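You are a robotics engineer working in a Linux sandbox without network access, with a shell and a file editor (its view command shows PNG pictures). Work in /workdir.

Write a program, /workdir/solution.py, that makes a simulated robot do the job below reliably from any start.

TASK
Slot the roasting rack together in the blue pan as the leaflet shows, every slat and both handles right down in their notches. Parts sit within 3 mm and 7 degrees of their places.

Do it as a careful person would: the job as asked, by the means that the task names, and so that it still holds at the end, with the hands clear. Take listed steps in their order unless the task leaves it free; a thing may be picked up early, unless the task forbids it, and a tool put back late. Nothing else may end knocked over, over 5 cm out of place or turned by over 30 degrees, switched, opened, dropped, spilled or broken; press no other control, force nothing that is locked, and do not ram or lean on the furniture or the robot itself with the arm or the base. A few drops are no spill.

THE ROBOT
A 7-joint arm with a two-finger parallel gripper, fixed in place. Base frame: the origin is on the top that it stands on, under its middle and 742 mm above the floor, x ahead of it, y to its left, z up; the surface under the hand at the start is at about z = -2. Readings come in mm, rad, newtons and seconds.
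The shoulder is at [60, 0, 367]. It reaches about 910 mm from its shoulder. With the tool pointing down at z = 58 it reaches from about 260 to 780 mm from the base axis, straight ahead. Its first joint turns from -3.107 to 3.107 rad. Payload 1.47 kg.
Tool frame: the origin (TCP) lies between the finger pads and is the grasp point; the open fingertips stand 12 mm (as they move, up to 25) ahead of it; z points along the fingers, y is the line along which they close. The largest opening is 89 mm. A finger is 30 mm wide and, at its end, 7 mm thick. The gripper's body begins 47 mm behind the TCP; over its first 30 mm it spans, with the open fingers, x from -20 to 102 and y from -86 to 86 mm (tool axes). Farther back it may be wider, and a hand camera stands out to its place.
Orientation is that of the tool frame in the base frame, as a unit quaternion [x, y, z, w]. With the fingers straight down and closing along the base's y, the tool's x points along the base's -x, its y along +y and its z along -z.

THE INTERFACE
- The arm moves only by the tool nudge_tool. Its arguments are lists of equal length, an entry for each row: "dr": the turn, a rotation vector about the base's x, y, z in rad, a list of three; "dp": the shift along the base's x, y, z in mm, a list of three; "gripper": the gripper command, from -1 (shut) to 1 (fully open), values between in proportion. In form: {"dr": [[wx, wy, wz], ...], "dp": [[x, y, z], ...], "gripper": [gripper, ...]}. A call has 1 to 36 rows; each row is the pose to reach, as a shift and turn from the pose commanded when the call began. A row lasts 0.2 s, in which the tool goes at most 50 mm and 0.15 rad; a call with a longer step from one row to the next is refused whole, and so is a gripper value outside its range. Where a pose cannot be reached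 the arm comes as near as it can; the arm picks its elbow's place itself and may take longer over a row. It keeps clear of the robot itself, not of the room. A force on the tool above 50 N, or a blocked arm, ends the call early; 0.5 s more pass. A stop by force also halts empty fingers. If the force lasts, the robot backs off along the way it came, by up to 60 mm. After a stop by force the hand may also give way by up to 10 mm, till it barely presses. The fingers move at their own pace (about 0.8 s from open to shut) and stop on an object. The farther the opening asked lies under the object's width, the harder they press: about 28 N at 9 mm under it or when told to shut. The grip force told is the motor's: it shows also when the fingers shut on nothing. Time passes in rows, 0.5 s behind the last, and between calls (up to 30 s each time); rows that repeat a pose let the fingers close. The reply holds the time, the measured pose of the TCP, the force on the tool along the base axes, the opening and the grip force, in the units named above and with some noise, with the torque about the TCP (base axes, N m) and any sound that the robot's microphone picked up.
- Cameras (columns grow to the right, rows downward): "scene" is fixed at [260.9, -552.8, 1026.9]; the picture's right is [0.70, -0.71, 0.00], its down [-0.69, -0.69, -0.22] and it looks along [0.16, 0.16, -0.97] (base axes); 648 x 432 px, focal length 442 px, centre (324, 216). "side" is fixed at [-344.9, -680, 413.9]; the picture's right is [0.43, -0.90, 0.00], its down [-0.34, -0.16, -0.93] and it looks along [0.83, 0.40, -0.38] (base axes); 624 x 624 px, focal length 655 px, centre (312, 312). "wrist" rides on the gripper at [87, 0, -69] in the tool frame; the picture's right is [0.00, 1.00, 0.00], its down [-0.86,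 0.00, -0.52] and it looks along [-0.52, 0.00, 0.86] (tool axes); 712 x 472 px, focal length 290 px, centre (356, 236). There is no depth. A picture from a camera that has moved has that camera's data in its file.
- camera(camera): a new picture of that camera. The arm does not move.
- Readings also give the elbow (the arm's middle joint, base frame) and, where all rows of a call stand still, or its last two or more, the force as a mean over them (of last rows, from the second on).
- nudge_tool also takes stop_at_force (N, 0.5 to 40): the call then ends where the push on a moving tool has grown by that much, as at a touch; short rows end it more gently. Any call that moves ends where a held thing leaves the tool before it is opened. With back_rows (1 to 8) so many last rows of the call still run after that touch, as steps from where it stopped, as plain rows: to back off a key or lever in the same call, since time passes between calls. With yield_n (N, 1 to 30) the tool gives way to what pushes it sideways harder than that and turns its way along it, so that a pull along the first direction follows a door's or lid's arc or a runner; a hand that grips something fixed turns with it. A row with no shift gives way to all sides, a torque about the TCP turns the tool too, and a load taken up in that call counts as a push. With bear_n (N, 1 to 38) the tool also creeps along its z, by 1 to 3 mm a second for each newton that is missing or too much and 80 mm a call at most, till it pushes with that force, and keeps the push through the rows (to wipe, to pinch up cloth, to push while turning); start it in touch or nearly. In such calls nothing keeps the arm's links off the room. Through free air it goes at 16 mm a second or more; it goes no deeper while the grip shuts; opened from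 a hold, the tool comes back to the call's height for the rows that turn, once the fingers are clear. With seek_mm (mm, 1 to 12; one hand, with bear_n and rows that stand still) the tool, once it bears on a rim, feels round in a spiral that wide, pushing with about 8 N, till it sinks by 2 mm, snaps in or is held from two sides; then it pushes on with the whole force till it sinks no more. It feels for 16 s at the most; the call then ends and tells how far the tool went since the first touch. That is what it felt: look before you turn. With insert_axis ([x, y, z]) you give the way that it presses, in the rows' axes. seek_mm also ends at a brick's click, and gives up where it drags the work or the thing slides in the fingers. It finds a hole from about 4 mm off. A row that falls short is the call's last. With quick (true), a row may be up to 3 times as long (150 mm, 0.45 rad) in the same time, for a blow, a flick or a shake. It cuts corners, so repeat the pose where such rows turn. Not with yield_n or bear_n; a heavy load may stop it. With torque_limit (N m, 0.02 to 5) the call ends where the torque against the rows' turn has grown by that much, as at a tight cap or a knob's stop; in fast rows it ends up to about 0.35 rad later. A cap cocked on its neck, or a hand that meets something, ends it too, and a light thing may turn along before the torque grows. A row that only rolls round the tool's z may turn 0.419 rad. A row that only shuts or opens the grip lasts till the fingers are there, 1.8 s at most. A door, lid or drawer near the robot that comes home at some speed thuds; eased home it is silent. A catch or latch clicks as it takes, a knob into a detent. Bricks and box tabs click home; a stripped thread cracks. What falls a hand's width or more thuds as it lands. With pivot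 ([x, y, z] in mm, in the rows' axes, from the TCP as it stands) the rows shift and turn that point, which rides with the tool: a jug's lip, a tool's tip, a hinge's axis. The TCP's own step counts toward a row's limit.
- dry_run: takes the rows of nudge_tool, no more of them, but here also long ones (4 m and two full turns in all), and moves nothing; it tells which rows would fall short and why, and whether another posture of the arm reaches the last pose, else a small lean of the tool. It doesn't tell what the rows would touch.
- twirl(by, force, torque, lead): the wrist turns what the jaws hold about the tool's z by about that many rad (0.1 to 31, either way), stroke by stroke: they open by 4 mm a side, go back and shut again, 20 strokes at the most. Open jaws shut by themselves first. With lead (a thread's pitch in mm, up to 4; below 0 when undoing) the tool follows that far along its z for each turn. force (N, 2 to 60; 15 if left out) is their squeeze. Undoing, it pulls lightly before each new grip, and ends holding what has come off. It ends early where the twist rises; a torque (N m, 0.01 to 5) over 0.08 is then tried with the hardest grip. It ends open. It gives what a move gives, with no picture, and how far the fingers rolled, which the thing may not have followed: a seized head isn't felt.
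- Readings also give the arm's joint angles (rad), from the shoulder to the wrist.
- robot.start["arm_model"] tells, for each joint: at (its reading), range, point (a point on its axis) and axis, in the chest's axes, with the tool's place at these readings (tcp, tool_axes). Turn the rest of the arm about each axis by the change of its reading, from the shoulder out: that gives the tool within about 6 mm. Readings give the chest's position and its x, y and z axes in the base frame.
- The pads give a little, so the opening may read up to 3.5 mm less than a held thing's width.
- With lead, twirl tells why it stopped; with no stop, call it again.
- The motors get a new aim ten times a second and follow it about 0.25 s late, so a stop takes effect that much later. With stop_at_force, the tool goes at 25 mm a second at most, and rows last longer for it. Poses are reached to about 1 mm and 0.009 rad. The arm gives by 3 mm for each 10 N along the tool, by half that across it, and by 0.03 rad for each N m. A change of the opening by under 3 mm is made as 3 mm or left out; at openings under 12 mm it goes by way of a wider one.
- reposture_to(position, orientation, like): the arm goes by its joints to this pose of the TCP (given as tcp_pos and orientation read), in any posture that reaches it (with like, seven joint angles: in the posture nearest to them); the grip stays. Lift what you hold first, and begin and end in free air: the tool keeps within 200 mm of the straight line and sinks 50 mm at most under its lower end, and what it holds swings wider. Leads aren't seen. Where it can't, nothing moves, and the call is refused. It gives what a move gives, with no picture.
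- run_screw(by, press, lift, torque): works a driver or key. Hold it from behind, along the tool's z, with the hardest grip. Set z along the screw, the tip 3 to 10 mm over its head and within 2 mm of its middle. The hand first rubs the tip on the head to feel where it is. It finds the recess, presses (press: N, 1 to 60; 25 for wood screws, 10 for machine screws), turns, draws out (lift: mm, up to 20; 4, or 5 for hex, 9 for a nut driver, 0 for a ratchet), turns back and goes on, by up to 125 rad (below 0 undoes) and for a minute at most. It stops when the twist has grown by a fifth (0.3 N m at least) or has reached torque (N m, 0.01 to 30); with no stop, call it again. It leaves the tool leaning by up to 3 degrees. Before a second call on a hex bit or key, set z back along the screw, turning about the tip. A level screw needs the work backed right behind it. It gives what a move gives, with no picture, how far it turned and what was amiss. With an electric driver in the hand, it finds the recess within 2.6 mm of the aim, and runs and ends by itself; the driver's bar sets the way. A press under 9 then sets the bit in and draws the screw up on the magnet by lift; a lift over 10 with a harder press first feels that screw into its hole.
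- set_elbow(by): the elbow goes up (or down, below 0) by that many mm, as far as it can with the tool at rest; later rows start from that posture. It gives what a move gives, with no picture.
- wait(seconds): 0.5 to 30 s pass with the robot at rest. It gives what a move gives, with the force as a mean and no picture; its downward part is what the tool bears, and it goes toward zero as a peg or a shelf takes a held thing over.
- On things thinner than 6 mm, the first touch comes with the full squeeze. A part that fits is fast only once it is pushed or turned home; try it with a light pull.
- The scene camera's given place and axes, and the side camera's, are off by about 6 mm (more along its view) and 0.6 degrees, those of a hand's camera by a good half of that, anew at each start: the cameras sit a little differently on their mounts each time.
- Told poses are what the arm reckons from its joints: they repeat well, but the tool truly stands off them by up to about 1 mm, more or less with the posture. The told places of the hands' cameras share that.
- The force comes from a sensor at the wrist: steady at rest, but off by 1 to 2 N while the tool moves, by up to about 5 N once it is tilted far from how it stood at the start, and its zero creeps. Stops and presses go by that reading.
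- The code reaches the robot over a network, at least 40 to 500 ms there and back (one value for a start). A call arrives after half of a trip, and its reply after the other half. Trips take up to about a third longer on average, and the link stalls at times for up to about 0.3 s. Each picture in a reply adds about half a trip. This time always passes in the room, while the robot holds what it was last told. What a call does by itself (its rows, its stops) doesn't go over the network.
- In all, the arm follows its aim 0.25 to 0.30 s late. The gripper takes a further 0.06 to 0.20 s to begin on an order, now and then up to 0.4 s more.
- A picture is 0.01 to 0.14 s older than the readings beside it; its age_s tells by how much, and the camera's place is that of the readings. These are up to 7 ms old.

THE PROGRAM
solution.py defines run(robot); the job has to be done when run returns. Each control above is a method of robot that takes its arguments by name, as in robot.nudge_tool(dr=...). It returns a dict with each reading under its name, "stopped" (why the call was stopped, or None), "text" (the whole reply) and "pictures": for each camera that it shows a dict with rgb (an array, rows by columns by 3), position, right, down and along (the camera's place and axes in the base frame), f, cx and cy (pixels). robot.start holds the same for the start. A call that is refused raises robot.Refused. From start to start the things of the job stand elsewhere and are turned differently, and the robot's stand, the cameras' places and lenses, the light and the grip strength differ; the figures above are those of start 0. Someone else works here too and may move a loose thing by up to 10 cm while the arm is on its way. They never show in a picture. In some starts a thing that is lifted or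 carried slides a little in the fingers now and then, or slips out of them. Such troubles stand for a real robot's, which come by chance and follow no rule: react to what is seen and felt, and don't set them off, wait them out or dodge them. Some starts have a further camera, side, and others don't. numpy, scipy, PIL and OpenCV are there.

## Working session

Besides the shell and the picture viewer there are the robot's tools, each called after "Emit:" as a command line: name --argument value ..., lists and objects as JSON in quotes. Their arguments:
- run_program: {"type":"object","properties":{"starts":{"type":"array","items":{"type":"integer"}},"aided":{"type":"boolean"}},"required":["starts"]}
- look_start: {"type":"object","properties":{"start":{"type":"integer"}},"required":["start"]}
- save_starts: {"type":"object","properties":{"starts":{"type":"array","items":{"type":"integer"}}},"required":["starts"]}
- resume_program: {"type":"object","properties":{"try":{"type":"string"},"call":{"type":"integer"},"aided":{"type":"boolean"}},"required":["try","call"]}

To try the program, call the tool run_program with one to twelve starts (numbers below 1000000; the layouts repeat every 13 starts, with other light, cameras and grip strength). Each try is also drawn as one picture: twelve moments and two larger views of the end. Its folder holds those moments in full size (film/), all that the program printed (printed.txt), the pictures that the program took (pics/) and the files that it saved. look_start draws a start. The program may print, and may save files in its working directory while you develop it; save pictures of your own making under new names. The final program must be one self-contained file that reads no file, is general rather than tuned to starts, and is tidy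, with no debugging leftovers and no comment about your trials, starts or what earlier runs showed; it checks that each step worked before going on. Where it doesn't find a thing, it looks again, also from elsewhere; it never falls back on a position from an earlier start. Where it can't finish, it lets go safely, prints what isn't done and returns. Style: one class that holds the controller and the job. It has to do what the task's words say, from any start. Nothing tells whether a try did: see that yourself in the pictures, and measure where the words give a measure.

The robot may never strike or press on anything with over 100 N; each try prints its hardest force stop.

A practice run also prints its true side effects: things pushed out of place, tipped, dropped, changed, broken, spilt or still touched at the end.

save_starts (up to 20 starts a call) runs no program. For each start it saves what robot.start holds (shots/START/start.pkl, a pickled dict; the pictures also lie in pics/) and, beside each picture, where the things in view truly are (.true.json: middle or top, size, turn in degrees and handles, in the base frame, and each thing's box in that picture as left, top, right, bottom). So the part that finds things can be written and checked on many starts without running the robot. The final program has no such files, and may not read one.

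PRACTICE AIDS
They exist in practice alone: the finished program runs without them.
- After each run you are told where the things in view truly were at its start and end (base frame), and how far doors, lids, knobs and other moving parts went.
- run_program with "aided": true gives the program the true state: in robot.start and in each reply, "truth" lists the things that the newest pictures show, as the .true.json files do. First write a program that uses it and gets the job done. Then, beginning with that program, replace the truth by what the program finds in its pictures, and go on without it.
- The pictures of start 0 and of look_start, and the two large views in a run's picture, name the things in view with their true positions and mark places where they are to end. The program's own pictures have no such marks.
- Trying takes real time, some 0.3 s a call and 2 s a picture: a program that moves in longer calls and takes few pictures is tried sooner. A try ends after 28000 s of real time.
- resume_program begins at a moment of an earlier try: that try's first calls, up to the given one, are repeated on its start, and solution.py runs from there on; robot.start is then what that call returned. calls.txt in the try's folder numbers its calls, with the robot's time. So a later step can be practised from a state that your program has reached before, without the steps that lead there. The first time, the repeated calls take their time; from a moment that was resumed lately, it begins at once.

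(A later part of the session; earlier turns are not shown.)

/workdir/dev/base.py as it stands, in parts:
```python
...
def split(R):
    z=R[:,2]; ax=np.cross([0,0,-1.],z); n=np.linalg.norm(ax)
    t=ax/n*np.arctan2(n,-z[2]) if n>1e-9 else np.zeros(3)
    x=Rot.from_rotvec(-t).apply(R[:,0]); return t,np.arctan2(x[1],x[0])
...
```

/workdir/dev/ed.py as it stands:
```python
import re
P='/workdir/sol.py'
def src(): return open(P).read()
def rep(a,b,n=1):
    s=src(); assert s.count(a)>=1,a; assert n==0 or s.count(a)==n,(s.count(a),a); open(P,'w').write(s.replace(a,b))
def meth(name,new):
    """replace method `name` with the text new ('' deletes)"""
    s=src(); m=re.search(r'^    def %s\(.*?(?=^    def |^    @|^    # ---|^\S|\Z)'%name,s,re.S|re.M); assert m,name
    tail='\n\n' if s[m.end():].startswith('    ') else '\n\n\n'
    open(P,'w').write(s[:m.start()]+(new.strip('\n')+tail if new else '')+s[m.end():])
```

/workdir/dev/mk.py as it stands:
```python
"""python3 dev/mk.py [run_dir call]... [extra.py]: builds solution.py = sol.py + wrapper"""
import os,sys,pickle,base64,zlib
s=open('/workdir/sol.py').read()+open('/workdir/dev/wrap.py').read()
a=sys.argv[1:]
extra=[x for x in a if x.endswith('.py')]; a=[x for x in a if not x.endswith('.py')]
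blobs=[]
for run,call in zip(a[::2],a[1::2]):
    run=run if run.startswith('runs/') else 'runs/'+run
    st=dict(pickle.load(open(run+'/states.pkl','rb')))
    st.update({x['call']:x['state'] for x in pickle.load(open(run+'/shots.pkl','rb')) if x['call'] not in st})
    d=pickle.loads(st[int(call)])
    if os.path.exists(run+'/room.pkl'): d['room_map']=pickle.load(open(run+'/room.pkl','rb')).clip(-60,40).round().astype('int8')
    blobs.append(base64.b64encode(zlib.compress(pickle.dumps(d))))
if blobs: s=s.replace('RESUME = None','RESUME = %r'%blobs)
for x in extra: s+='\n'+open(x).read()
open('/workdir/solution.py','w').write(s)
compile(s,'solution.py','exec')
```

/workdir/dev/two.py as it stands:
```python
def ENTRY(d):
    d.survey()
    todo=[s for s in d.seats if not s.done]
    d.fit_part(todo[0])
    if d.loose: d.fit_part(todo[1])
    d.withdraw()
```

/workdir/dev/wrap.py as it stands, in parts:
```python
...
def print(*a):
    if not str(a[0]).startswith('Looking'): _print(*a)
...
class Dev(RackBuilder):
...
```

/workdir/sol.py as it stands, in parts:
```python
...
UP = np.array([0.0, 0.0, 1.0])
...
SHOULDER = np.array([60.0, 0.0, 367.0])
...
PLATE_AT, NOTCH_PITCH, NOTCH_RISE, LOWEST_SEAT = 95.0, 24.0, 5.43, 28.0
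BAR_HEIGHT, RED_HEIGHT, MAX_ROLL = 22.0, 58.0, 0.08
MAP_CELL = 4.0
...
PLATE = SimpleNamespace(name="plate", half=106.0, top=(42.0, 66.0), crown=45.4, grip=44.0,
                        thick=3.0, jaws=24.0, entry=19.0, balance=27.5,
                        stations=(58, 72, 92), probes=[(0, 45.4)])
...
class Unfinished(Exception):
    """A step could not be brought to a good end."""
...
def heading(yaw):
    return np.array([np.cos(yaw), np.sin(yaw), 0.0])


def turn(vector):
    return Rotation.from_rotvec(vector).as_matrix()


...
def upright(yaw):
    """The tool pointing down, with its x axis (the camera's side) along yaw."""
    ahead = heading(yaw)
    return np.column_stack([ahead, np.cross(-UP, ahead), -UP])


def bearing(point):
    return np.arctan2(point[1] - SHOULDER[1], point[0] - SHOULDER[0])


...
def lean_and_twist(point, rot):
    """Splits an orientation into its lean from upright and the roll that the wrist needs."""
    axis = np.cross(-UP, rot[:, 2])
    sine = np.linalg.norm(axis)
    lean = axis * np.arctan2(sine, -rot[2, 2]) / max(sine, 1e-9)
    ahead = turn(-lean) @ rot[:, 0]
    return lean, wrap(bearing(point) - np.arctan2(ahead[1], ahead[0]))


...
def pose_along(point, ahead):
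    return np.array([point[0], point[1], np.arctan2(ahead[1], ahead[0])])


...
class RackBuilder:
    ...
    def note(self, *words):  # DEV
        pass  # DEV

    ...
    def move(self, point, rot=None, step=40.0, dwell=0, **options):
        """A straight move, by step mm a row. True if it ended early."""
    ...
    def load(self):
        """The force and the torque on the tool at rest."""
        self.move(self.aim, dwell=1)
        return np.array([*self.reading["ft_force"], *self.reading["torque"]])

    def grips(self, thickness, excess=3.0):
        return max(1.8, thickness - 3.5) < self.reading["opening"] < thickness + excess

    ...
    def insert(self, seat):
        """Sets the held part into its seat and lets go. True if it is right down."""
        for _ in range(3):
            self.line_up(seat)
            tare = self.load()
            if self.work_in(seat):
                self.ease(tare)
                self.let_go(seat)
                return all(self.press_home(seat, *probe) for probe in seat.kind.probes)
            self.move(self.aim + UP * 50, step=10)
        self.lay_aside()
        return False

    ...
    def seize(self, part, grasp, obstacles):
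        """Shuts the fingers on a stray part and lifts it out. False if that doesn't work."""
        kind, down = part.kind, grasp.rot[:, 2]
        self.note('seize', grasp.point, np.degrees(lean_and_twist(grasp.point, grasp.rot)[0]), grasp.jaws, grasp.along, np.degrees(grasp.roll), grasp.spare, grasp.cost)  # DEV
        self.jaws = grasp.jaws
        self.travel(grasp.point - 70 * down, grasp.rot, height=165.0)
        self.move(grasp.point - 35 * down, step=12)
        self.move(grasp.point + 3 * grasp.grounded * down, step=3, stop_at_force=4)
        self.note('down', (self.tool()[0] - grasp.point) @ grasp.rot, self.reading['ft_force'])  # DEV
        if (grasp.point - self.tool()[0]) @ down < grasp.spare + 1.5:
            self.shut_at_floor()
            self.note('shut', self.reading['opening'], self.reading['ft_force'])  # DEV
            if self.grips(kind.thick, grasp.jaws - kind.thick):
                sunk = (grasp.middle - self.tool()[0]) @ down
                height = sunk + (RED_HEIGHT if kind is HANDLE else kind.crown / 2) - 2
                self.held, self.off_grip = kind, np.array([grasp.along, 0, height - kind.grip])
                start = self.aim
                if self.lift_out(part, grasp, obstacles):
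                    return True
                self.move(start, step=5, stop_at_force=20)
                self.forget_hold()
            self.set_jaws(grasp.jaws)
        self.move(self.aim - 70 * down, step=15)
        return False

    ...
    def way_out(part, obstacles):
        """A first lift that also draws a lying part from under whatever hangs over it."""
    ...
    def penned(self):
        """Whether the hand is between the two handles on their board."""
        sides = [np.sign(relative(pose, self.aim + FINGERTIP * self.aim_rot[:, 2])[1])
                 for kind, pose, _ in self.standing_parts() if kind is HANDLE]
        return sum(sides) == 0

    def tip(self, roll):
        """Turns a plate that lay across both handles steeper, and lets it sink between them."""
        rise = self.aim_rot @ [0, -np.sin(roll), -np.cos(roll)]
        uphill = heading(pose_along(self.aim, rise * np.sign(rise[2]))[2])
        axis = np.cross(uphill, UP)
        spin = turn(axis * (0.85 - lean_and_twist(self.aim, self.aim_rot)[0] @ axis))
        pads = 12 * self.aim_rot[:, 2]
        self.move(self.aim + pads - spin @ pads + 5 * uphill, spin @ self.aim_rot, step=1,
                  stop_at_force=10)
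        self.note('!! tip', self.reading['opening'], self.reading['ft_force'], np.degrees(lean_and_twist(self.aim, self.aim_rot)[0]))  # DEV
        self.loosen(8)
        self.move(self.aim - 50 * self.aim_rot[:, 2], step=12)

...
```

Emit:
resume_program --try "050_start121" --call 114 --aided true

```text
start 121: the program ran to its end; ended at 594 s after 125 calls; force stops 0; side effects: none; picture: runs/053_start121/film.png
truly, at the start (base frame, mm): blue roasting pan middle [431.0, -364.0, 17.0], turned 168.0 degrees; notched plate middle [760.0, -383.0, 44.0], turned 92.0 degrees; notched plate middle [810.0, -382.0, 44.0], turned 92.0 degrees; red lifting handle middle [660.0, -386.0, 43.0], turned 92.0 degrees; steel slat middle [20.0, -368.0, 22.0], turned 90.0 degrees; steel slat middle [51.0, -368.0, 22.0], turned 90.0 degrees; steel slat middle [82.0, -368.0, 22.0], turned 90.0 degrees; steel slat middle [113.0, -368.0, 22.0], turned 90.0 degrees; steel slat middle [144.0, -368.0, 22.0], turned 90.0 degrees; steel slat middle [175.0, -367.0, 22.0], turned 90.0 degrees; steel slat middle [206.0, -367.0, 22.0], turned 90.0 degrees; red lifting handle middle [710.0, -384.0, 43.0], turned 92.0 degrees; rack leaflet middle [466.0, -95.0, 132.0], turned 0.0 degrees
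truly, at the end (base frame, mm): blue roasting pan middle [291.0, -362.0, 17.0], turned 168.0 degrees; notched plate middle [334.0, -373.0, 4.0], turned 78.0 degrees; notched plate middle [672.0, -381.0, 16.0], turned 95.0 degrees; red lifting handle middle [485.0, -264.0, 73.0], turned 97.0 degrees; steel slat middle [-112.0, -370.0, 22.0], turned 90.0 degrees; steel slat middle [-81.0, -370.0, 22.0], turned 90.0 degrees; steel slat middle [-50.0, -370.0, 22.0], turned 90.0 degrees; steel slat middle [-19.0, -370.0, 22.0], turned 90.0 degrees; steel slat middle [12.0, -369.0, 22.0], turned 90.0 degrees; steel slat middle [43.0, -369.0, 22.0], turned 90.0 degrees; steel slat middle [74.0, -369.0, 22.0], turned 90.0 degrees; red lifting handle middle [603.0, -408.0, 19.0], turned 84.0 degrees; plate board middle [550.0, -250.0, 28.0], turned 7.0 degrees; rack leaflet middle [460.0, -15.0, 132.0], turned 19.0 degrees
Traceback (most recent call last):
  File "solution.py", line 2142, in run
    ENTRY(d)
    ~~~~~^^^
  File "solution.py", line 2158, in ENTRY
    d.fit_part(todo[0])
    ~~~~~~~~~~^^^^^^^^^
  File "solution.py", line 2095, in fit_part
    return super().fit_part(seat)
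           ~~~~~~~~~~~~~~~~^^^^^^
  File "solution.py", line 1239, in fit_part
    self.retrieve(seat.kind)
    ~~~~~~~~~~~~~^^^^^^^^^^^
  File "solution.py", line 1924, in retrieve
    part = self.search(kind)
  File "solution.py", line 2102, in search
    part = super().search(kind)
  File "solution.py", line 1478, in search
    self.inspect(thing)
    ~~~~~~~~~~~~^^^^^^^
  File "solution.py", line 619, in inspect
    raise Unfinished("the %s is not to be found" % thing.name)
<run_path>.Unfinished: the plate board is not to be found

calls 125 clock 593.4 cpu 131 | slipped plate; short [549.90 -347.70 157.20] [553.16 -348.32 164.90] [-0.35 0.66 -0.33 1.65 0.26 0.87 2.04]; aside; aside; slipped plate; slipped plate
```

```bash
cd /workdir && dev/lg 053_start121 | grep -v -E "outlined|elbow" | cut -c1-150 | head -60
```

```text
0 === PART 0 plate
0 --- SEARCH plate
11 TRUE part err [0.69 0.20 0.81] yaw -0.35 tilt 114.9 115 z 44.9
11 seize [538.8 -419.8 54.9] [0.51 -14.3 0] 68.6 72 -100.6 3.50 175.1
14 down [0.06 -0.59 -0.37] [-0.40 -0.40 -0.70]
17 shut 61.2 [1.60 0.60 -0.40]
18 STOP stopped in row 4: the held thing left the tool; the commanded pose is now the measured one
18 !! slipped plate
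18 --- SEARCH plate
19 !! short [549.9 -347.7 157.2] [553.1 -348.3 164.9] [-0.35 0.66 -0.33 1.65 0.26 0.87 2.04]
19 unwind [-0.35 0.66 -0.33 1.65 0.26 0.87 2.04]
30 TRUE part err [1.12 -0.07 -0.07] yaw -0.13 tilt 125.8 126 z 49
30 seize [554.1 -256.3 76] [2.44 25.7 0] 40.9 -92 -151.6 17.9 149.6
35 down [0.47 -0.04 0.15] [-0.50 0.10 -0.60]
38 shut 11.5 [-0.50 0.40 4.60]
40 TRUE SHIFT [63.4 -0.79 91.5 133] 2.80
40 !! aside
40 place [344.5 -279.7 28.4] 24.6
41 TRUE SHIFT [57.9 0.75 95.7 137] 2.80
42 TRUE SHIFT [68.6 0.38 85.2 146] 2.80
49 --- SEARCH plate
59 TRUE part err [0.50 0.50 -0.28] yaw -0.53 tilt 171.8 172 z 50.8
59 seize [332.3 -336 82.6] [7.94 -1.76 0] 12.5 0 179.7 17.9 61.8
62 down [0.32 -0.13 -0.22] [-0.40 0.10 -0.40]
63 shut 2.80 [-0.50 0.10 -0.40]
65 !! aside
65 place [324.7 -369.6 28.4] 5.55
66 TRUE SHIFT [-0.29 -0.11 32.4 180] 2.80
73 --- SEARCH plate
83 TRUE part err [0.18 0.31 0.65] yaw -0.67 tilt 89.6 90 z 4.75
83 seize [279.2 -359.9 25.6] [-0.03 0.01 0] 53.4 0 89.6 1.55 20.8
86 down [0.38 -0.69 -0.02] [-0.10 -0.10 0.20]
89 shut 45.2 [-0.20 0.10 -0.70]
91 STOP stopped in row 11: the held thing left the tool; the commanded pose is now the measured one
91 TRUE SHIFT [-0.73 -10.3 85.4 90] 0
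91 !! slipped plate
91 --- SEARCH plate
99 TRUE part err [0.60 0.28 0.77] yaw 0.25 tilt 90.9 90 z 4.87
99 seize [280.1 -360.3 25.7] [-0.13 0.03 0] 53.3 0 90.9 1.66 30.8
102 down [0.31 -0.79 0.11] [-0.10 0.10 0.40]
105 shut 45.2 [0.10 0.40 -0.20]
107 place [366.3 -378.9 26] 10.6
108 STOP stopped in row 5: the held thing left the tool; the commanded pose is now the measured one
108 TRUE SHIFT [0.75 35.8 96.1 90] 19.2
108 !! slipped plate
108 --- SEARCH plate
125 TRUE seat [-0.23 94.8 -19.9] 0 pan [-0.06 0.25]
125 Traceback (most recent call last):
  File "solution.py", line 2142, in run
    ENTRY(d)
    ~~~~~^^^
  File "solution.py", line 2158, in ENTRY
    d.fit_part(todo[0])
    ~~~~~~~~~~^^^^^^^^^
  File "solution.py", line 2095, in fit_part
    return super().fit_part(seat)
           ~~~~~~~~~~~~~~~~^^^^^^
  File "solution.py", line 1239, in fit_part
    self.retrieve(seat.kind)
    ~~~~~~~~~~~~~^^^^^^^^^^^
```

```bash
cd /workdir && cat > dev/tk.py <<'E'
"""things other than the held one that moved > 6 mm between calls"""
import pickle,sys,numpy as np
np.set_printoptions(suppress=True,precision=0)
T=pickle.load(open('runs/%s/truths.pkl'%sys.argv[1],'rb')); lo,hi=map(int,sys.argv[2:4]); seen={}
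for c,p,o,op,f,tq,tr in T:
    out=[]
    for t in tr:
        if 'centre' not in t: continue
        L=seen.setdefault(t['name'],[]); x=np.array(t['centre'])
        if not L or min(np.linalg.norm(x-y) for y in L)>6:
            L.append(x); out.append('%s %s %s/%s'%(t['name'].split()[-2][:5]+t['name'].split()[-1][:3],x,round(t.get('yaw',0)),t.get('tilt')))
    if out and lo<=c<=hi: print(c,np.array(p),op,np.array(f),'; '.join(out))
E
python3 dev/tk.py 053_start121 12 125 | cut -c1-260; dev/lg 053_start121 108 125 | cut -c1-100; sed -n 222,240p runs/053_start121/calls.txt | awk '{printf "%s@%s:%s ",$1-114,$2,substr($4,1,3)}'
```

```text
37 [ 555. -257.   77.] 26.8 [ 0. -0. -1.] notchpla [ 537. -346.   49.] 88/127
38 [ 554. -256.   79.] 11.5 [-0.  0.  5.] notchpla [ 667. -340.   44.] 91/4; liftihan [ 569. -343.   43.] 91/0
39 [ 554. -257.  100.] 3.2 [-0. -4. -8.] notchpla [ 532. -345.   60.] 85/153
40 [ 555. -256.  193.] 2.8 [ -1.   0. -10.] notchpla [ 514. -316.  108.] 68/133; notchpla [ 645. -368.   65.] 89/19; liftihan [ 493. -295.   90.] 89/23; liftihan [ 545. -359.   67.] 89/20; plateboa [ 571. -283.   58.] -1/22
41 [ 345. -280.  193.] 2.8 [-0.  0.  1.] notchpla [ 331. -337.   98.] 77/137; notchpla [ 651. -386.   44.] 96/23; liftihan [ 485. -264.   73.] 97/14; liftihan [ 603. -407.   20.] 84/97; plateboa [ 549. -251.   28.] 7/10; racklea [460. -15. 132.] 19/0; slatboa 
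42 [ 344. -279.  174.] 2.8 [-0. -1. -3.] notchpla [ 329. -346.   89.] 77/146
46 [ 345. -280.  173.] 12.8 [-1.  0.  0.] notchpla [ 333. -331.   51.] 78/172
64 [ 332. -336.   95.] 2.8 [ 0.  0. -3.] notchpla [ 334. -331.   62.] 78/172
65 [ 332. -336.  145.] 2.8 [-0.  0. -3.] notchpla [ 333. -331.  113.] 77/172
66 [ 325. -370.  144.] 2.8 [-1. -0. -2.] notchpla [ 325. -370.  112.] 78/180
67 [ 324. -370.   74.] 2.8 [ 0.  0. -3.] notchpla [ 325. -369.   41.] 78/180
72 [ 314. -368.   68.] 12.8 [ 0.  0. -1.] notchpla [ 317. -368.   35.] 78/166
73 [ 313. -367.  128.] 12.8 [-0.  0. -0.] notchpla [ 289. -362.    4.] 78/90; notchpla [ 657. -386.   41.] 95/35
74 [ 324. -370.  165.] 88.8 [-0. -0. -0.] notchpla [ 666. -384.   32.] 95/59
75 [ 324. -370.  165.] 88.8 [-0.  0. -0.] notchpla [ 672. -381.   16.] 95/90
90 [ 279. -360.   40.] 45.2 [-1.  0. -3.] notchpla [ 290. -362.   17.] 77/90
107 [ 280. -360.   90.] 45.2 [ 0.  0. -3.] notchpla [ 290. -362.   67.] 77/90
108 [ 369. -380.  100.] 19.2 [0. 0. 0.] notchpla [ 334. -373.    4.] 78/90
108 STOP stopped in row 5: the held thing left the tool; the commanded pose is now the measured one
108 TRUE SHIFT [0.75 35.8 96.1 90] 19.2
108 !! slipped plate
108 --- SEARCH plate
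109 elbow [-0.29 0.38 -0.61 2.15 0.34 0.71 1.96]
125 TRUE seat [-0.23 94.8 -19.9] 0 pan [-0.06 0.25]
125 Traceback (most recent call last):
108@564.5:nud 109@567.6:nud 110@569.0:set 111@569.3:cam 112@572.6:nud 113@572.9:cam 114@576.4:nud 115@576.6:cam 116@580.2:nud 117@580.4:cam 118@586.8:nud 119@587.0:cam 120@589.1:nud 121@589.3:cam 122@591.1:nud 123@591.3:cam 124@593.4:nud 125@593.7:cam 
```

```bash
cd /workdir; cat > dev/p.py <<'E'
from ed import *
meth('lift_out','''
    def lift_out(self, part, grasp, obstacles, tare):
        """Lifts a seized part. A plate that is held by one end is swung upright first, or, if
        held by its edges, lifted only a little. False if it is caught on something."""
        rot, shifts = self.aim_rot, [self.way_out(part, obstacles), UP * 50]
        if part.kind is PLATE and grasp.by_end:
            if self.grips(PLATE.thick, 15.0):
                rot, below = upright(azimuth(rot[:, 0])), grasp.middle - self.aim
                shifts = [below + UP * (np.linalg.norm(below) + 18), UP * 25, UP * 60]
            else:
                shifts = [] if self.penned() else [shifts[0], UP * 10]
        for shift, force in zip(shifts, (12, 6, 6)):
            if (self.move(self.aim + shift, rot, step=4, stop_at_force=force)
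                    or (tare - self.load())[2] > MAX_LOAD):
                self.note('!! hooked', self.reading['ft_force'] - tare[:3])  # DEV
                return False
        return True
''')
rep('''        self.move(grasp.point - 35 * down, step=12)
''','''        tare = self.load()
        self.move(grasp.point - 35 * down, step=12)
''')
rep('if self.lift_out(part, grasp, obstacles):','if self.lift_out(part, grasp, obstacles, tare):')
rep('self.move(start, step=5, stop_at_force=20)','self.move(start, grasp.rot, step=5, stop_at_force=20)')
rep('''def turn(vector):''','''def azimuth(vector):
    return np.arctan2(vector[1], vector[0])


def turn(vector):''')
rep('np.arctan2(ahead[1], ahead[0])','azimuth(ahead)',2)
rep('np.arctan2(point[1] - SHOULDER[1], point[0] - SHOULDER[0])','azimuth(np.subtract(point[:2], SHOULDER[:2]))')
rep('heading(pose_along(self.aim, rise * np.sign(rise[2]))[2])','heading(azimuth(rise * np.sign(rise[2])))')
rep('''pads - spin @ pads + 5 * uphill, spin @ self.aim_rot, step=1,
                  stop_at_force=10)''','''pads - spin @ pads + 3 * uphill + 6 * UP, spin @ self.aim_rot, step=1,
                  stop_at_force=10)''')
rep('BAR_HEIGHT, RED_HEIGHT, MAX_ROLL = 22.0, 58.0, 0.08','BAR_HEIGHT, RED_HEIGHT, MAX_ROLL, MAX_LOAD = 22.0, 58.0, 0.08, 5.0')
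E
cd dev && python3 p.py; cd ..; python3 dev/mk.py 050_start121 38 dev/two.py
```

```text
(no output)
```

Emit:
resume_program --try "050_start121" --call 114 --aided true

```text
start 121: the program ran to its end; ended at 1414 s after 408 calls; force stops 0; side effects: none; picture: runs/054_start121/film.png
truly, at the start (base frame, mm): blue roasting pan middle [431.0, -364.0, 17.0], turned 168.0 degrees; notched plate middle [760.0, -383.0, 44.0], turned 92.0 degrees; notched plate middle [810.0, -382.0, 44.0], turned 92.0 degrees; red lifting handle middle [660.0, -386.0, 43.0], turned 92.0 degrees; steel slat middle [20.0, -368.0, 22.0], turned 90.0 degrees; steel slat middle [51.0, -368.0, 22.0], turned 90.0 degrees; steel slat middle [82.0, -368.0, 22.0], turned 90.0 degrees; steel slat middle [113.0, -368.0, 22.0], turned 90.0 degrees; steel slat middle [144.0, -368.0, 22.0], turned 90.0 degrees; steel slat middle [175.0, -367.0, 22.0], turned 90.0 degrees; steel slat middle [206.0, -367.0, 22.0], turned 90.0 degrees; red lifting handle middle [710.0, -384.0, 43.0], turned 92.0 degrees; rack leaflet middle [466.0, -95.0, 132.0], turned 0.0 degrees
truly, at the end (base frame, mm): blue roasting pan middle [291.0, -362.0, 17.0], turned 168.0 degrees; notched plate middle [557.0, -349.0, 30.0], turned 86.0 degrees; notched plate middle [675.0, -342.0, 44.0], turned 91.0 degrees; red lifting handle middle [523.0, -343.0, 43.0], turned 91.0 degrees; steel slat middle [-112.0, -370.0, 22.0], turned 90.0 degrees; steel slat middle [-81.0, -370.0, 22.0], turned 90.0 degrees; steel slat middle [-50.0, -370.0, 22.0], turned 90.0 degrees; steel slat middle [-19.0, -370.0, 22.0], turned 90.0 degrees; steel slat middle [12.0, -369.0, 22.0], turned 90.0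 degrees; steel slat middle [43.0, -369.0, 22.0], turned 90.0 degrees; steel slat middle [74.0, -369.0, 22.0], turned 90.0 degrees; red lifting handle middle [583.0, -343.0, 22.0], turned 92.0 degrees; plate board middle [600.0, -343.0, 11.0], turned 1.0 degrees; rack leaflet middle [466.0, -95.0, 132.0], turned 0.0 degrees
Traceback (most recent call last):
  File "solution.py", line 2154, in run
    ENTRY(d)
    ~~~~~^^^
  File "solution.py", line 2170, in ENTRY
    d.fit_part(todo[0])
    ~~~~~~~~~~^^^^^^^^^
  File "solution.py", line 2107, in fit_part
    return super().fit_part(seat)
           ~~~~~~~~~~~~~~~~^^^^^^
  File "solution.py", line 1243, in fit_part
    self.retrieve(seat.kind)
    ~~~~~~~~~~~~~^^^^^^^^^^^
  File "solution.py", line 1959, in retrieve
    raise Unfinished("a fallen %s could not be picked up" % kind.name)
<run_path>.Unfinished: a fallen plate could not be picked up

calls 408 clock 1413.8 cpu 466 | tip 61.50 [2.30 2.10 1.20] [-0.40 -48.71 0.00]; short [535.20 -347.70 165.60] [535.72 -347.69 164.90] [-0.63 0.73 -0.06 1.44 0.17 1.18 2.08]; SHORT [561.40 -439.50 48.10] row 3 (row 3: the arm is stretched; short by 1.0 mm and 0.07 rad); tip 65.20 [2.60 -1.70 3.40] [-0.66 16.59 0.00]; SHORT [560.20 -438.20 55.30] row 2 (row 2: the arm is stretched; short by 8.0 mm and 0.0 rad); SHORT [560.50 -439.70 47.80] row 3 (row 3: the arm is stretched; short by 2.0 mm and 0.07 rad); tip 65.20 [1.30 -1.40 4
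```

```bash
cd /workdir && dev/lg 054_start121 | grep -v -E "outlined|elbow" | cut -c1-150 | head -50
```

```text
0 === PART 0 plate
0 --- SEARCH plate
11 TRUE part err [0.63 0.14 0.71] yaw -0.37 tilt 114.9 115 z 44.8
11 seize [538.7 -419.7 54.8] [0.49 -14.3 0] 68.6 72 -100.6 3.50 175.1
15 down [0.05 0.39 -0.61] [-0.20 -0.20 -0.50]
18 shut 61.2 [0.20 0.20 -0.30]
19 !! tip 61.5 [2.30 2.10 1.20] [-0.40 -48.7 0]
21 --- SEARCH plate
22 !! short [535.2 -347.7 165.6] [535.7 -347.6 164.9] [-0.63 0.73 -0.06 1.44 0.17 1.18 2.08]
22 unwind [-0.63 0.73 -0.06 1.44 0.17 1.18 2.08]
38 TRUE part err [0.60 -0.55 0.53] yaw 0.28 tilt 81.3 81 z 31.6
38 seize [555.9 -438.5 38.8] [-0.46 0 0] 73.2 92 -81.3 7 172
42 down [0.25 -0.30 0.41] [-0.50 -0.40 -0.60]
45 shut 65.2 [0.10 0 -0.40]
46 !! SHORT [561.4 -439.5 48.1] row 3 (row 3: the arm is stretched; short by 1 mm and 0.07 rad)
46 !! tip 65.2 [2.60 -1.70 3.40] [-0.66 16.5 0]
48 !! SHORT [560.2 -438.2 55.3] row 2 (row 2: the arm is stretched; short by 8 mm and 0 rad)
48 --- SEARCH plate
59 TRUE part err [0.61 -0.06 0.32] yaw 0 tilt 81.5 81 z 31.4
59 seize [556.9 -439.5 38.6] [-0.43 0 0] 73.3 92 -81.5 7 178
64 down [-0.45 0.03 -0.37] [-0.40 0.40 -0.20]
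67 shut 65.5 [-0.50 0.20 -0.50]
68 !! SHORT [560.5 -439.7 47.8] row 3 (row 3: the arm is stretched; short by 2 mm and 0.07 rad)
68 !! tip 65.2 [1.30 -1.40 4.20] [-0.70 16.6 0]
70 !! SHORT [564.6 -438.8 67.4] row 3 (row 3: the arm is stretched; short by 10 mm and 0 rad)
70 --- SEARCH plate
82 TRUE part err [0.78 -0.12 0.37] yaw -0.12 tilt 80.8 81 z 31.4
82 seize [556.6 -440.7 38.6] [-0.61 0 0] 73.2 92 -80.8 7 176
86 down [0.19 0.29 0.32] [-0.20 -0.20 -0.40]
89 shut 65.2 [-0.20 -0.30 -0.30]
90 !! SHORT [561.1 -439.6 47.4] row 3 (row 3: the arm is stretched; short by 3 mm and 0.07 rad)
90 !! tip 65.2 [2.60 -0.20 3.40] [-0.73 16.3 0]
92 !! SHORT [561.2 -438.1 61.7] row 3 (row 3: the arm is stretched; short by 10 mm and 0 rad)
92 --- SEARCH plate
103 TRUE part err [0.65 -0.11 1.34] yaw -0.17 tilt 81.8 82 z 31.4
103 seize [555.3 -439.5 39.4] [-0.41 0 0] 70.8 92 -81.8 7 176.9
107 down [-0.09 -0.43 -0.56] [-0.20 0.30 -0.20]
109 shut 66 [0.10 0.40 0.10]
110 !! SHORT [559.8 -438.8 46.1] row 3 (row 3: the arm is stretched; short by 2 mm and 0.07 rad)
110 !! tip 65.5 [2.80 -0.30 3.60] [-0.39 16.8 0]
112 !! SHORT [563.7 -436.9 65.3] row 3 (row 3: the arm is stretched; short by 11 mm and 0 rad)
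112 --- SEARCH plate
124 TRUE part err [1.16 -0.36 1.21] yaw -0.11 tilt 81.8 82 z 31.3
124 seize [556.4 -439.1 38.6] [-0.39 0 0] 73.3 92 -81.8 7 175.3
128 down [-0.02 0.17 0.60] [0.60 0.30 -0.10]
131 shut 65.2 [0.40 0.30 -0.20]
132 !! SHORT [561.1 -438.6 46.7] row 3 (row 3: the arm is stretched; short by 2 mm and 0.07 rad)
132 !! tip 65.2 [2.80 -0.90 3.40] [-0.48 16.5 0]
134 !! SHORT [558.8 -437 52.2] row 2 (row 2: the arm is stretched; short by 10 mm and 0 rad)
134 --- SEARCH plate
```

```bash
cd /workdir && cat > dev/p.py <<'E'
from ed import *
rep('''        self.move(self.aim + pads - spin @ pads + 3 * uphill + 6 * UP, spin @ self.aim_rot, step=1,
                  stop_at_force=10)
''','''        self.move(self.aim + pads - spin @ pads - 4 * uphill + 18 * UP, spin @ self.aim_rot,
                  step=1.5, stop_at_force=10)
        self.move(self.aim + 12 * uphill, step=3, stop_at_force=4)
        self.move(self.aim - 14 * UP, step=3, stop_at_force=4)
''')
E
cd dev && python3 p.py; cd ..; cat > dev/lim.py <<'E'
_s=Dev.search
def _lim(self,kind):
    self.nsearch=getattr(self,'nsearch',0)+1
    if self.nsearch>8: raise Unfinished('limit')
    return _s(self,kind)
Dev.search=_lim
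_E=ENTRY
def ENTRY(d):
    try: _E(d)
    except Unfinished as e: print(e)
E
python3 dev/mk.py 050_start121 38 dev/two.py dev/lim.py
```

```text
(no output)
```

Emit:
resume_program --try "050_start121" --call 114 --aided true

```text
start 121: the program ran to its end; ended at 533 s after 125 calls; force stops 0; side effects: none; picture: runs/055_start121/film.png
truly, at the start (base frame, mm): blue roasting pan middle [431.0, -364.0, 17.0], turned 168.0 degrees; notched plate middle [760.0, -383.0, 44.0], turned 92.0 degrees; notched plate middle [810.0, -382.0, 44.0], turned 92.0 degrees; red lifting handle middle [660.0, -386.0, 43.0], turned 92.0 degrees; steel slat middle [20.0, -368.0, 22.0], turned 90.0 degrees; steel slat middle [51.0, -368.0, 22.0], turned 90.0 degrees; steel slat middle [82.0, -368.0, 22.0], turned 90.0 degrees; steel slat middle [113.0, -368.0, 22.0], turned 90.0 degrees; steel slat middle [144.0, -368.0, 22.0], turned 90.0 degrees; steel slat middle [175.0, -367.0, 22.0], turned 90.0 degrees; steel slat middle [206.0, -367.0, 22.0], turned 90.0 degrees; red lifting handle middle [710.0, -384.0, 43.0], turned 92.0 degrees; rack leaflet middle [466.0, -95.0, 132.0], turned 0.0 degrees
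truly, at the end (base frame, mm): blue roasting pan middle [291.0, -362.0, 17.0], turned 168.0 degrees; notched plate middle [199.0, -341.0, 36.0], turned 78.0 degrees; notched plate middle [678.0, -341.0, 44.0], turned 92.0 degrees; red lifting handle middle [528.0, -347.0, 43.0], turned 92.0 degrees; steel slat middle [-112.0, -370.0, 22.0], turned 90.0 degrees; steel slat middle [-81.0, -370.0, 22.0], turned 90.0 degrees; steel slat middle [-50.0, -370.0, 22.0], turned 90.0 degrees; steel slat middle [-19.0, -370.0, 22.0], turned 90.0 degrees; steel slat middle [12.0, -369.0, 22.0], turned 90.0 degrees; steel slat middle [43.0, -369.0, 22.0], turned 90.0 degrees; steel slat middle [74.0, -369.0, 22.0], turned 90.0 degrees; red lifting handle middle [580.0, -345.0, 43.0], turned 92.0 degrees; slat board middle [-20.0, -370.0, 9.0], turned 0.0 degrees; rack leaflet middle [466.0, -95.0, 132.0], turned 0.0 degrees
calls 125 clock 532.7 cpu 77 | slipped plate; aside
```

```bash
cd /workdir && dev/lg 055_start121 | grep -v -E "outlined|elbow" | cut -c1-130 | head -44; python3 dev/tk.py 055_start121 12 50 | cut -c1-200
```

```text
0 === PART 0 plate
0 --- SEARCH plate
11 TRUE part err [0.66 0.19 0.81] yaw -0.39 tilt 114.9 115 z 44.9
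11 seize [538.7 -419.8 54.8] [0.57 -14.3 0] 68.6 72 -100.6 3.50 175.1
15 down [-0.32 -0.65 -0.34] [-0.30 -0.30 -0.40]
18 shut 61.2 [0 -0.30 0.20]
20 STOP stopped in row 5: the held thing left the tool; the commanded pose is now the measured one
20 TRUE SHIFT [-69.8 22.4 36.4 136] 21.5
20 !! slipped plate
20 --- SEARCH plate
32 TRUE part err [1.49 -0.10 -0.08] yaw 0.13 tilt 136.2 136 z 36
32 seize [560.4 -260.2 70.6] [-0.53 14.3 0] 41.9 -92 -150.5 8.95 145.5
38 down [0.25 0.38 0.18] [-0.90 -0.40 -0.30]
41 shut 2.80 [-2.10 -1.30 10.5]
44 TRUE SHIFT [88.1 -0.21 49.8 176] 2.80
45 TRUE SHIFT [87.2 -0.15 51.7 174] 2.80
46 TRUE SHIFT [85.2 -0.23 59.2 170] 2.80
47 !! aside
47 place [344.6 -279.5 28.4] 23.5
48 TRUE SHIFT [82.4 -0.01 66.8 165] 2.80
49 TRUE SHIFT [76.5 0.29 75.7 159] 2.80
51 TRUE SHIFT [77.8 -0.09 73.7 161] 2.80
52 TRUE SHIFT [80.7 -0.47 69.8 164] 2.80
53 TRUE SHIFT [82 -0.27 66.4 165] 2.80
54 TRUE SHIFT [90.3 -0.10 44.8 180] 2.80
58 --- SEARCH plate
68 TRUE part err [1.05 -0.21 1.48] yaw -0.39 tilt 87.3 90 z 5.58
68 seize [278.5 -357.6 25.7] [0.11 -0.03 0] 53.3 0 87.3 1.12 26
72 down [-0.14 -0.03 -0.29] [-0.30 -0.40 1.10]
75 shut 45.5 [-0.40 -0.20 -0.10]
79 place [366.3 -378.6 25.9] 10.8
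90 regrip 44.8 [-0.20 -0.20 -0.10]
103 flipped 2.80 [-1.30 0.40 4.30]
106 TRUE SHIFT [-1.47 -0.18 -3.40 0] 2.80
114 first gap 5.50
116 !! wiggle 3 5.50 5.20
123 pressed -0.30 0
124 TRUE seat [-1.45 0.35 -0.90] 1 pan [-0.12 0.79]
19 [ 527. -419.   70.] 60.8 [-2.  1. -8.] notchpla [ 535. -346.   60.] 91/148
20 [ 541. -421.   76.] 21.5 [-0. -1. -0.] notchpla [ 555. -351.   36.] 92/136; liftihan [ 529. -347.   43.] 92/1; plateboa [ 603. -344.   11.] 2/0
31 [ 296. -390.  200.] 88.8 [ 0. -0. -1.] slatboa [ -20. -370.    9.] 0/0
41 [ 561. -263.   77.] 2.8 [-2. -1. 10.] notchpla [ 556. -354.   43.] 92/165
44 [ 551. -261.  115.] 2.8 [-0. -1. -3.] notchpla [ 555. -349.   65.] 92/176
46 [ 551. -261.  176.] 2.8 [-0.  0. -3.] notchpla [ 555. -346.  116.] 92/170
48 [ 346. -280.  176.] 2.8 [-0.  0. -3.] notchpla [ 328. -360.  109.] 78/165
49 [ 345. -279.  146.] 2.8 [-0. -0. -3.] notchpla [ 328. -354.   71.] 78/159
```

```bash
cd /workdir && cp sol.py dev/sol_v11.py && cat dev/drop.py && cat dev/fin.py && cat dev/mk.py && wc sol.py
```

```text
# practice only: lets parts fall on purpose, to exercise the recovery
CHANCE = dict(plate=0.4, slat=0.25, handle=0.4)
FAR = 0.45
_pick = Dev.pick
def _dropping_pick(self, kind):
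    _pick(self, kind)
    rng = np.random.default_rng([int(abs(x) * 10) for x in self.robot.start['tcp_pos']] + [sum(s.done for s in self.seats), SEED])
    if rng.random() > CHANCE[kind.name]:
        return
    toward = (self.pan.pose - self.aim) * [1, 1, 0]
    far = rng.random() < FAR
    p = self.aim + self.aim_rot @ (rng.normal(size=3) * [4, 4, 0]) + (toward * rng.uniform(0.05, 1.1) if far else -UP * rng.uniform(0, 45))
    self.move(p, self.aim_rot @ turn(rng.normal(size=3) * [0.06, 0.02, 0.02]))
    self.note('!! DROP', kind.name, 'far' if far else '')
    self.set_jaws(kind.jaws + 8)
    self.forget_hold()
    self.move(self.aim + UP * 60)
    raise Astray('dropped')
Dev.pick = _dropping_pick
SEED = 4
"""builds the clean solution.py from sol.py"""
import re
s=''.join(l for l in open('/workdir/sol.py') if not l.rstrip().endswith('# DEV'))
s=re.sub(r'\n\n\n(    )',r'\n\n\1',s)
compile(s,'solution.py','exec')
assert 'note(' not in s and 'DEV' not in s
open('/workdir/solution.py','w').write(s)
print(len(s.splitlines()),'lines; longest',max(map(len,s.splitlines())))
"""python3 dev/mk.py [run_dir call]... [extra.py]: builds solution.py = sol.py + wrapper"""
import os,sys,pickle,base64,zlib
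s=open('/workdir/sol.py').read()+open('/workdir/dev/wrap.py').read()
a=sys.argv[1:]
extra=[x for x in a if x.endswith('.py')]; a=[x for x in a if not x.endswith('.py')]
blobs=[]
for run,call in zip(a[::2],a[1::2]):
    run=run if run.startswith('runs/') else 'runs/'+run
    st=dict(pickle.load(open(run+'/states.pkl','rb')))
    st.update({x['call']:x['state'] for x in pickle.load(open(run+'/shots.pkl','rb')) if x['call'] not in st})
    d=pickle.loads(st[int(call)])
    if os.path.exists(run+'/room.pkl'): d['room_map']=pickle.load(open(run+'/room.pkl','rb')).clip(-60,40).round().astype('int8')
    blobs.append(base64.b64encode(zlib.compress(pickle.dumps(d))))
if blobs: s=s.replace('RESUME = None','RESUME = %r'%blobs)
for x in extra: s+='\n'+open(x).read()
open('/workdir/solution.py','w').write(s)
compile(s,'solution.py','exec')
  2009  12126 104494 sol.py
```

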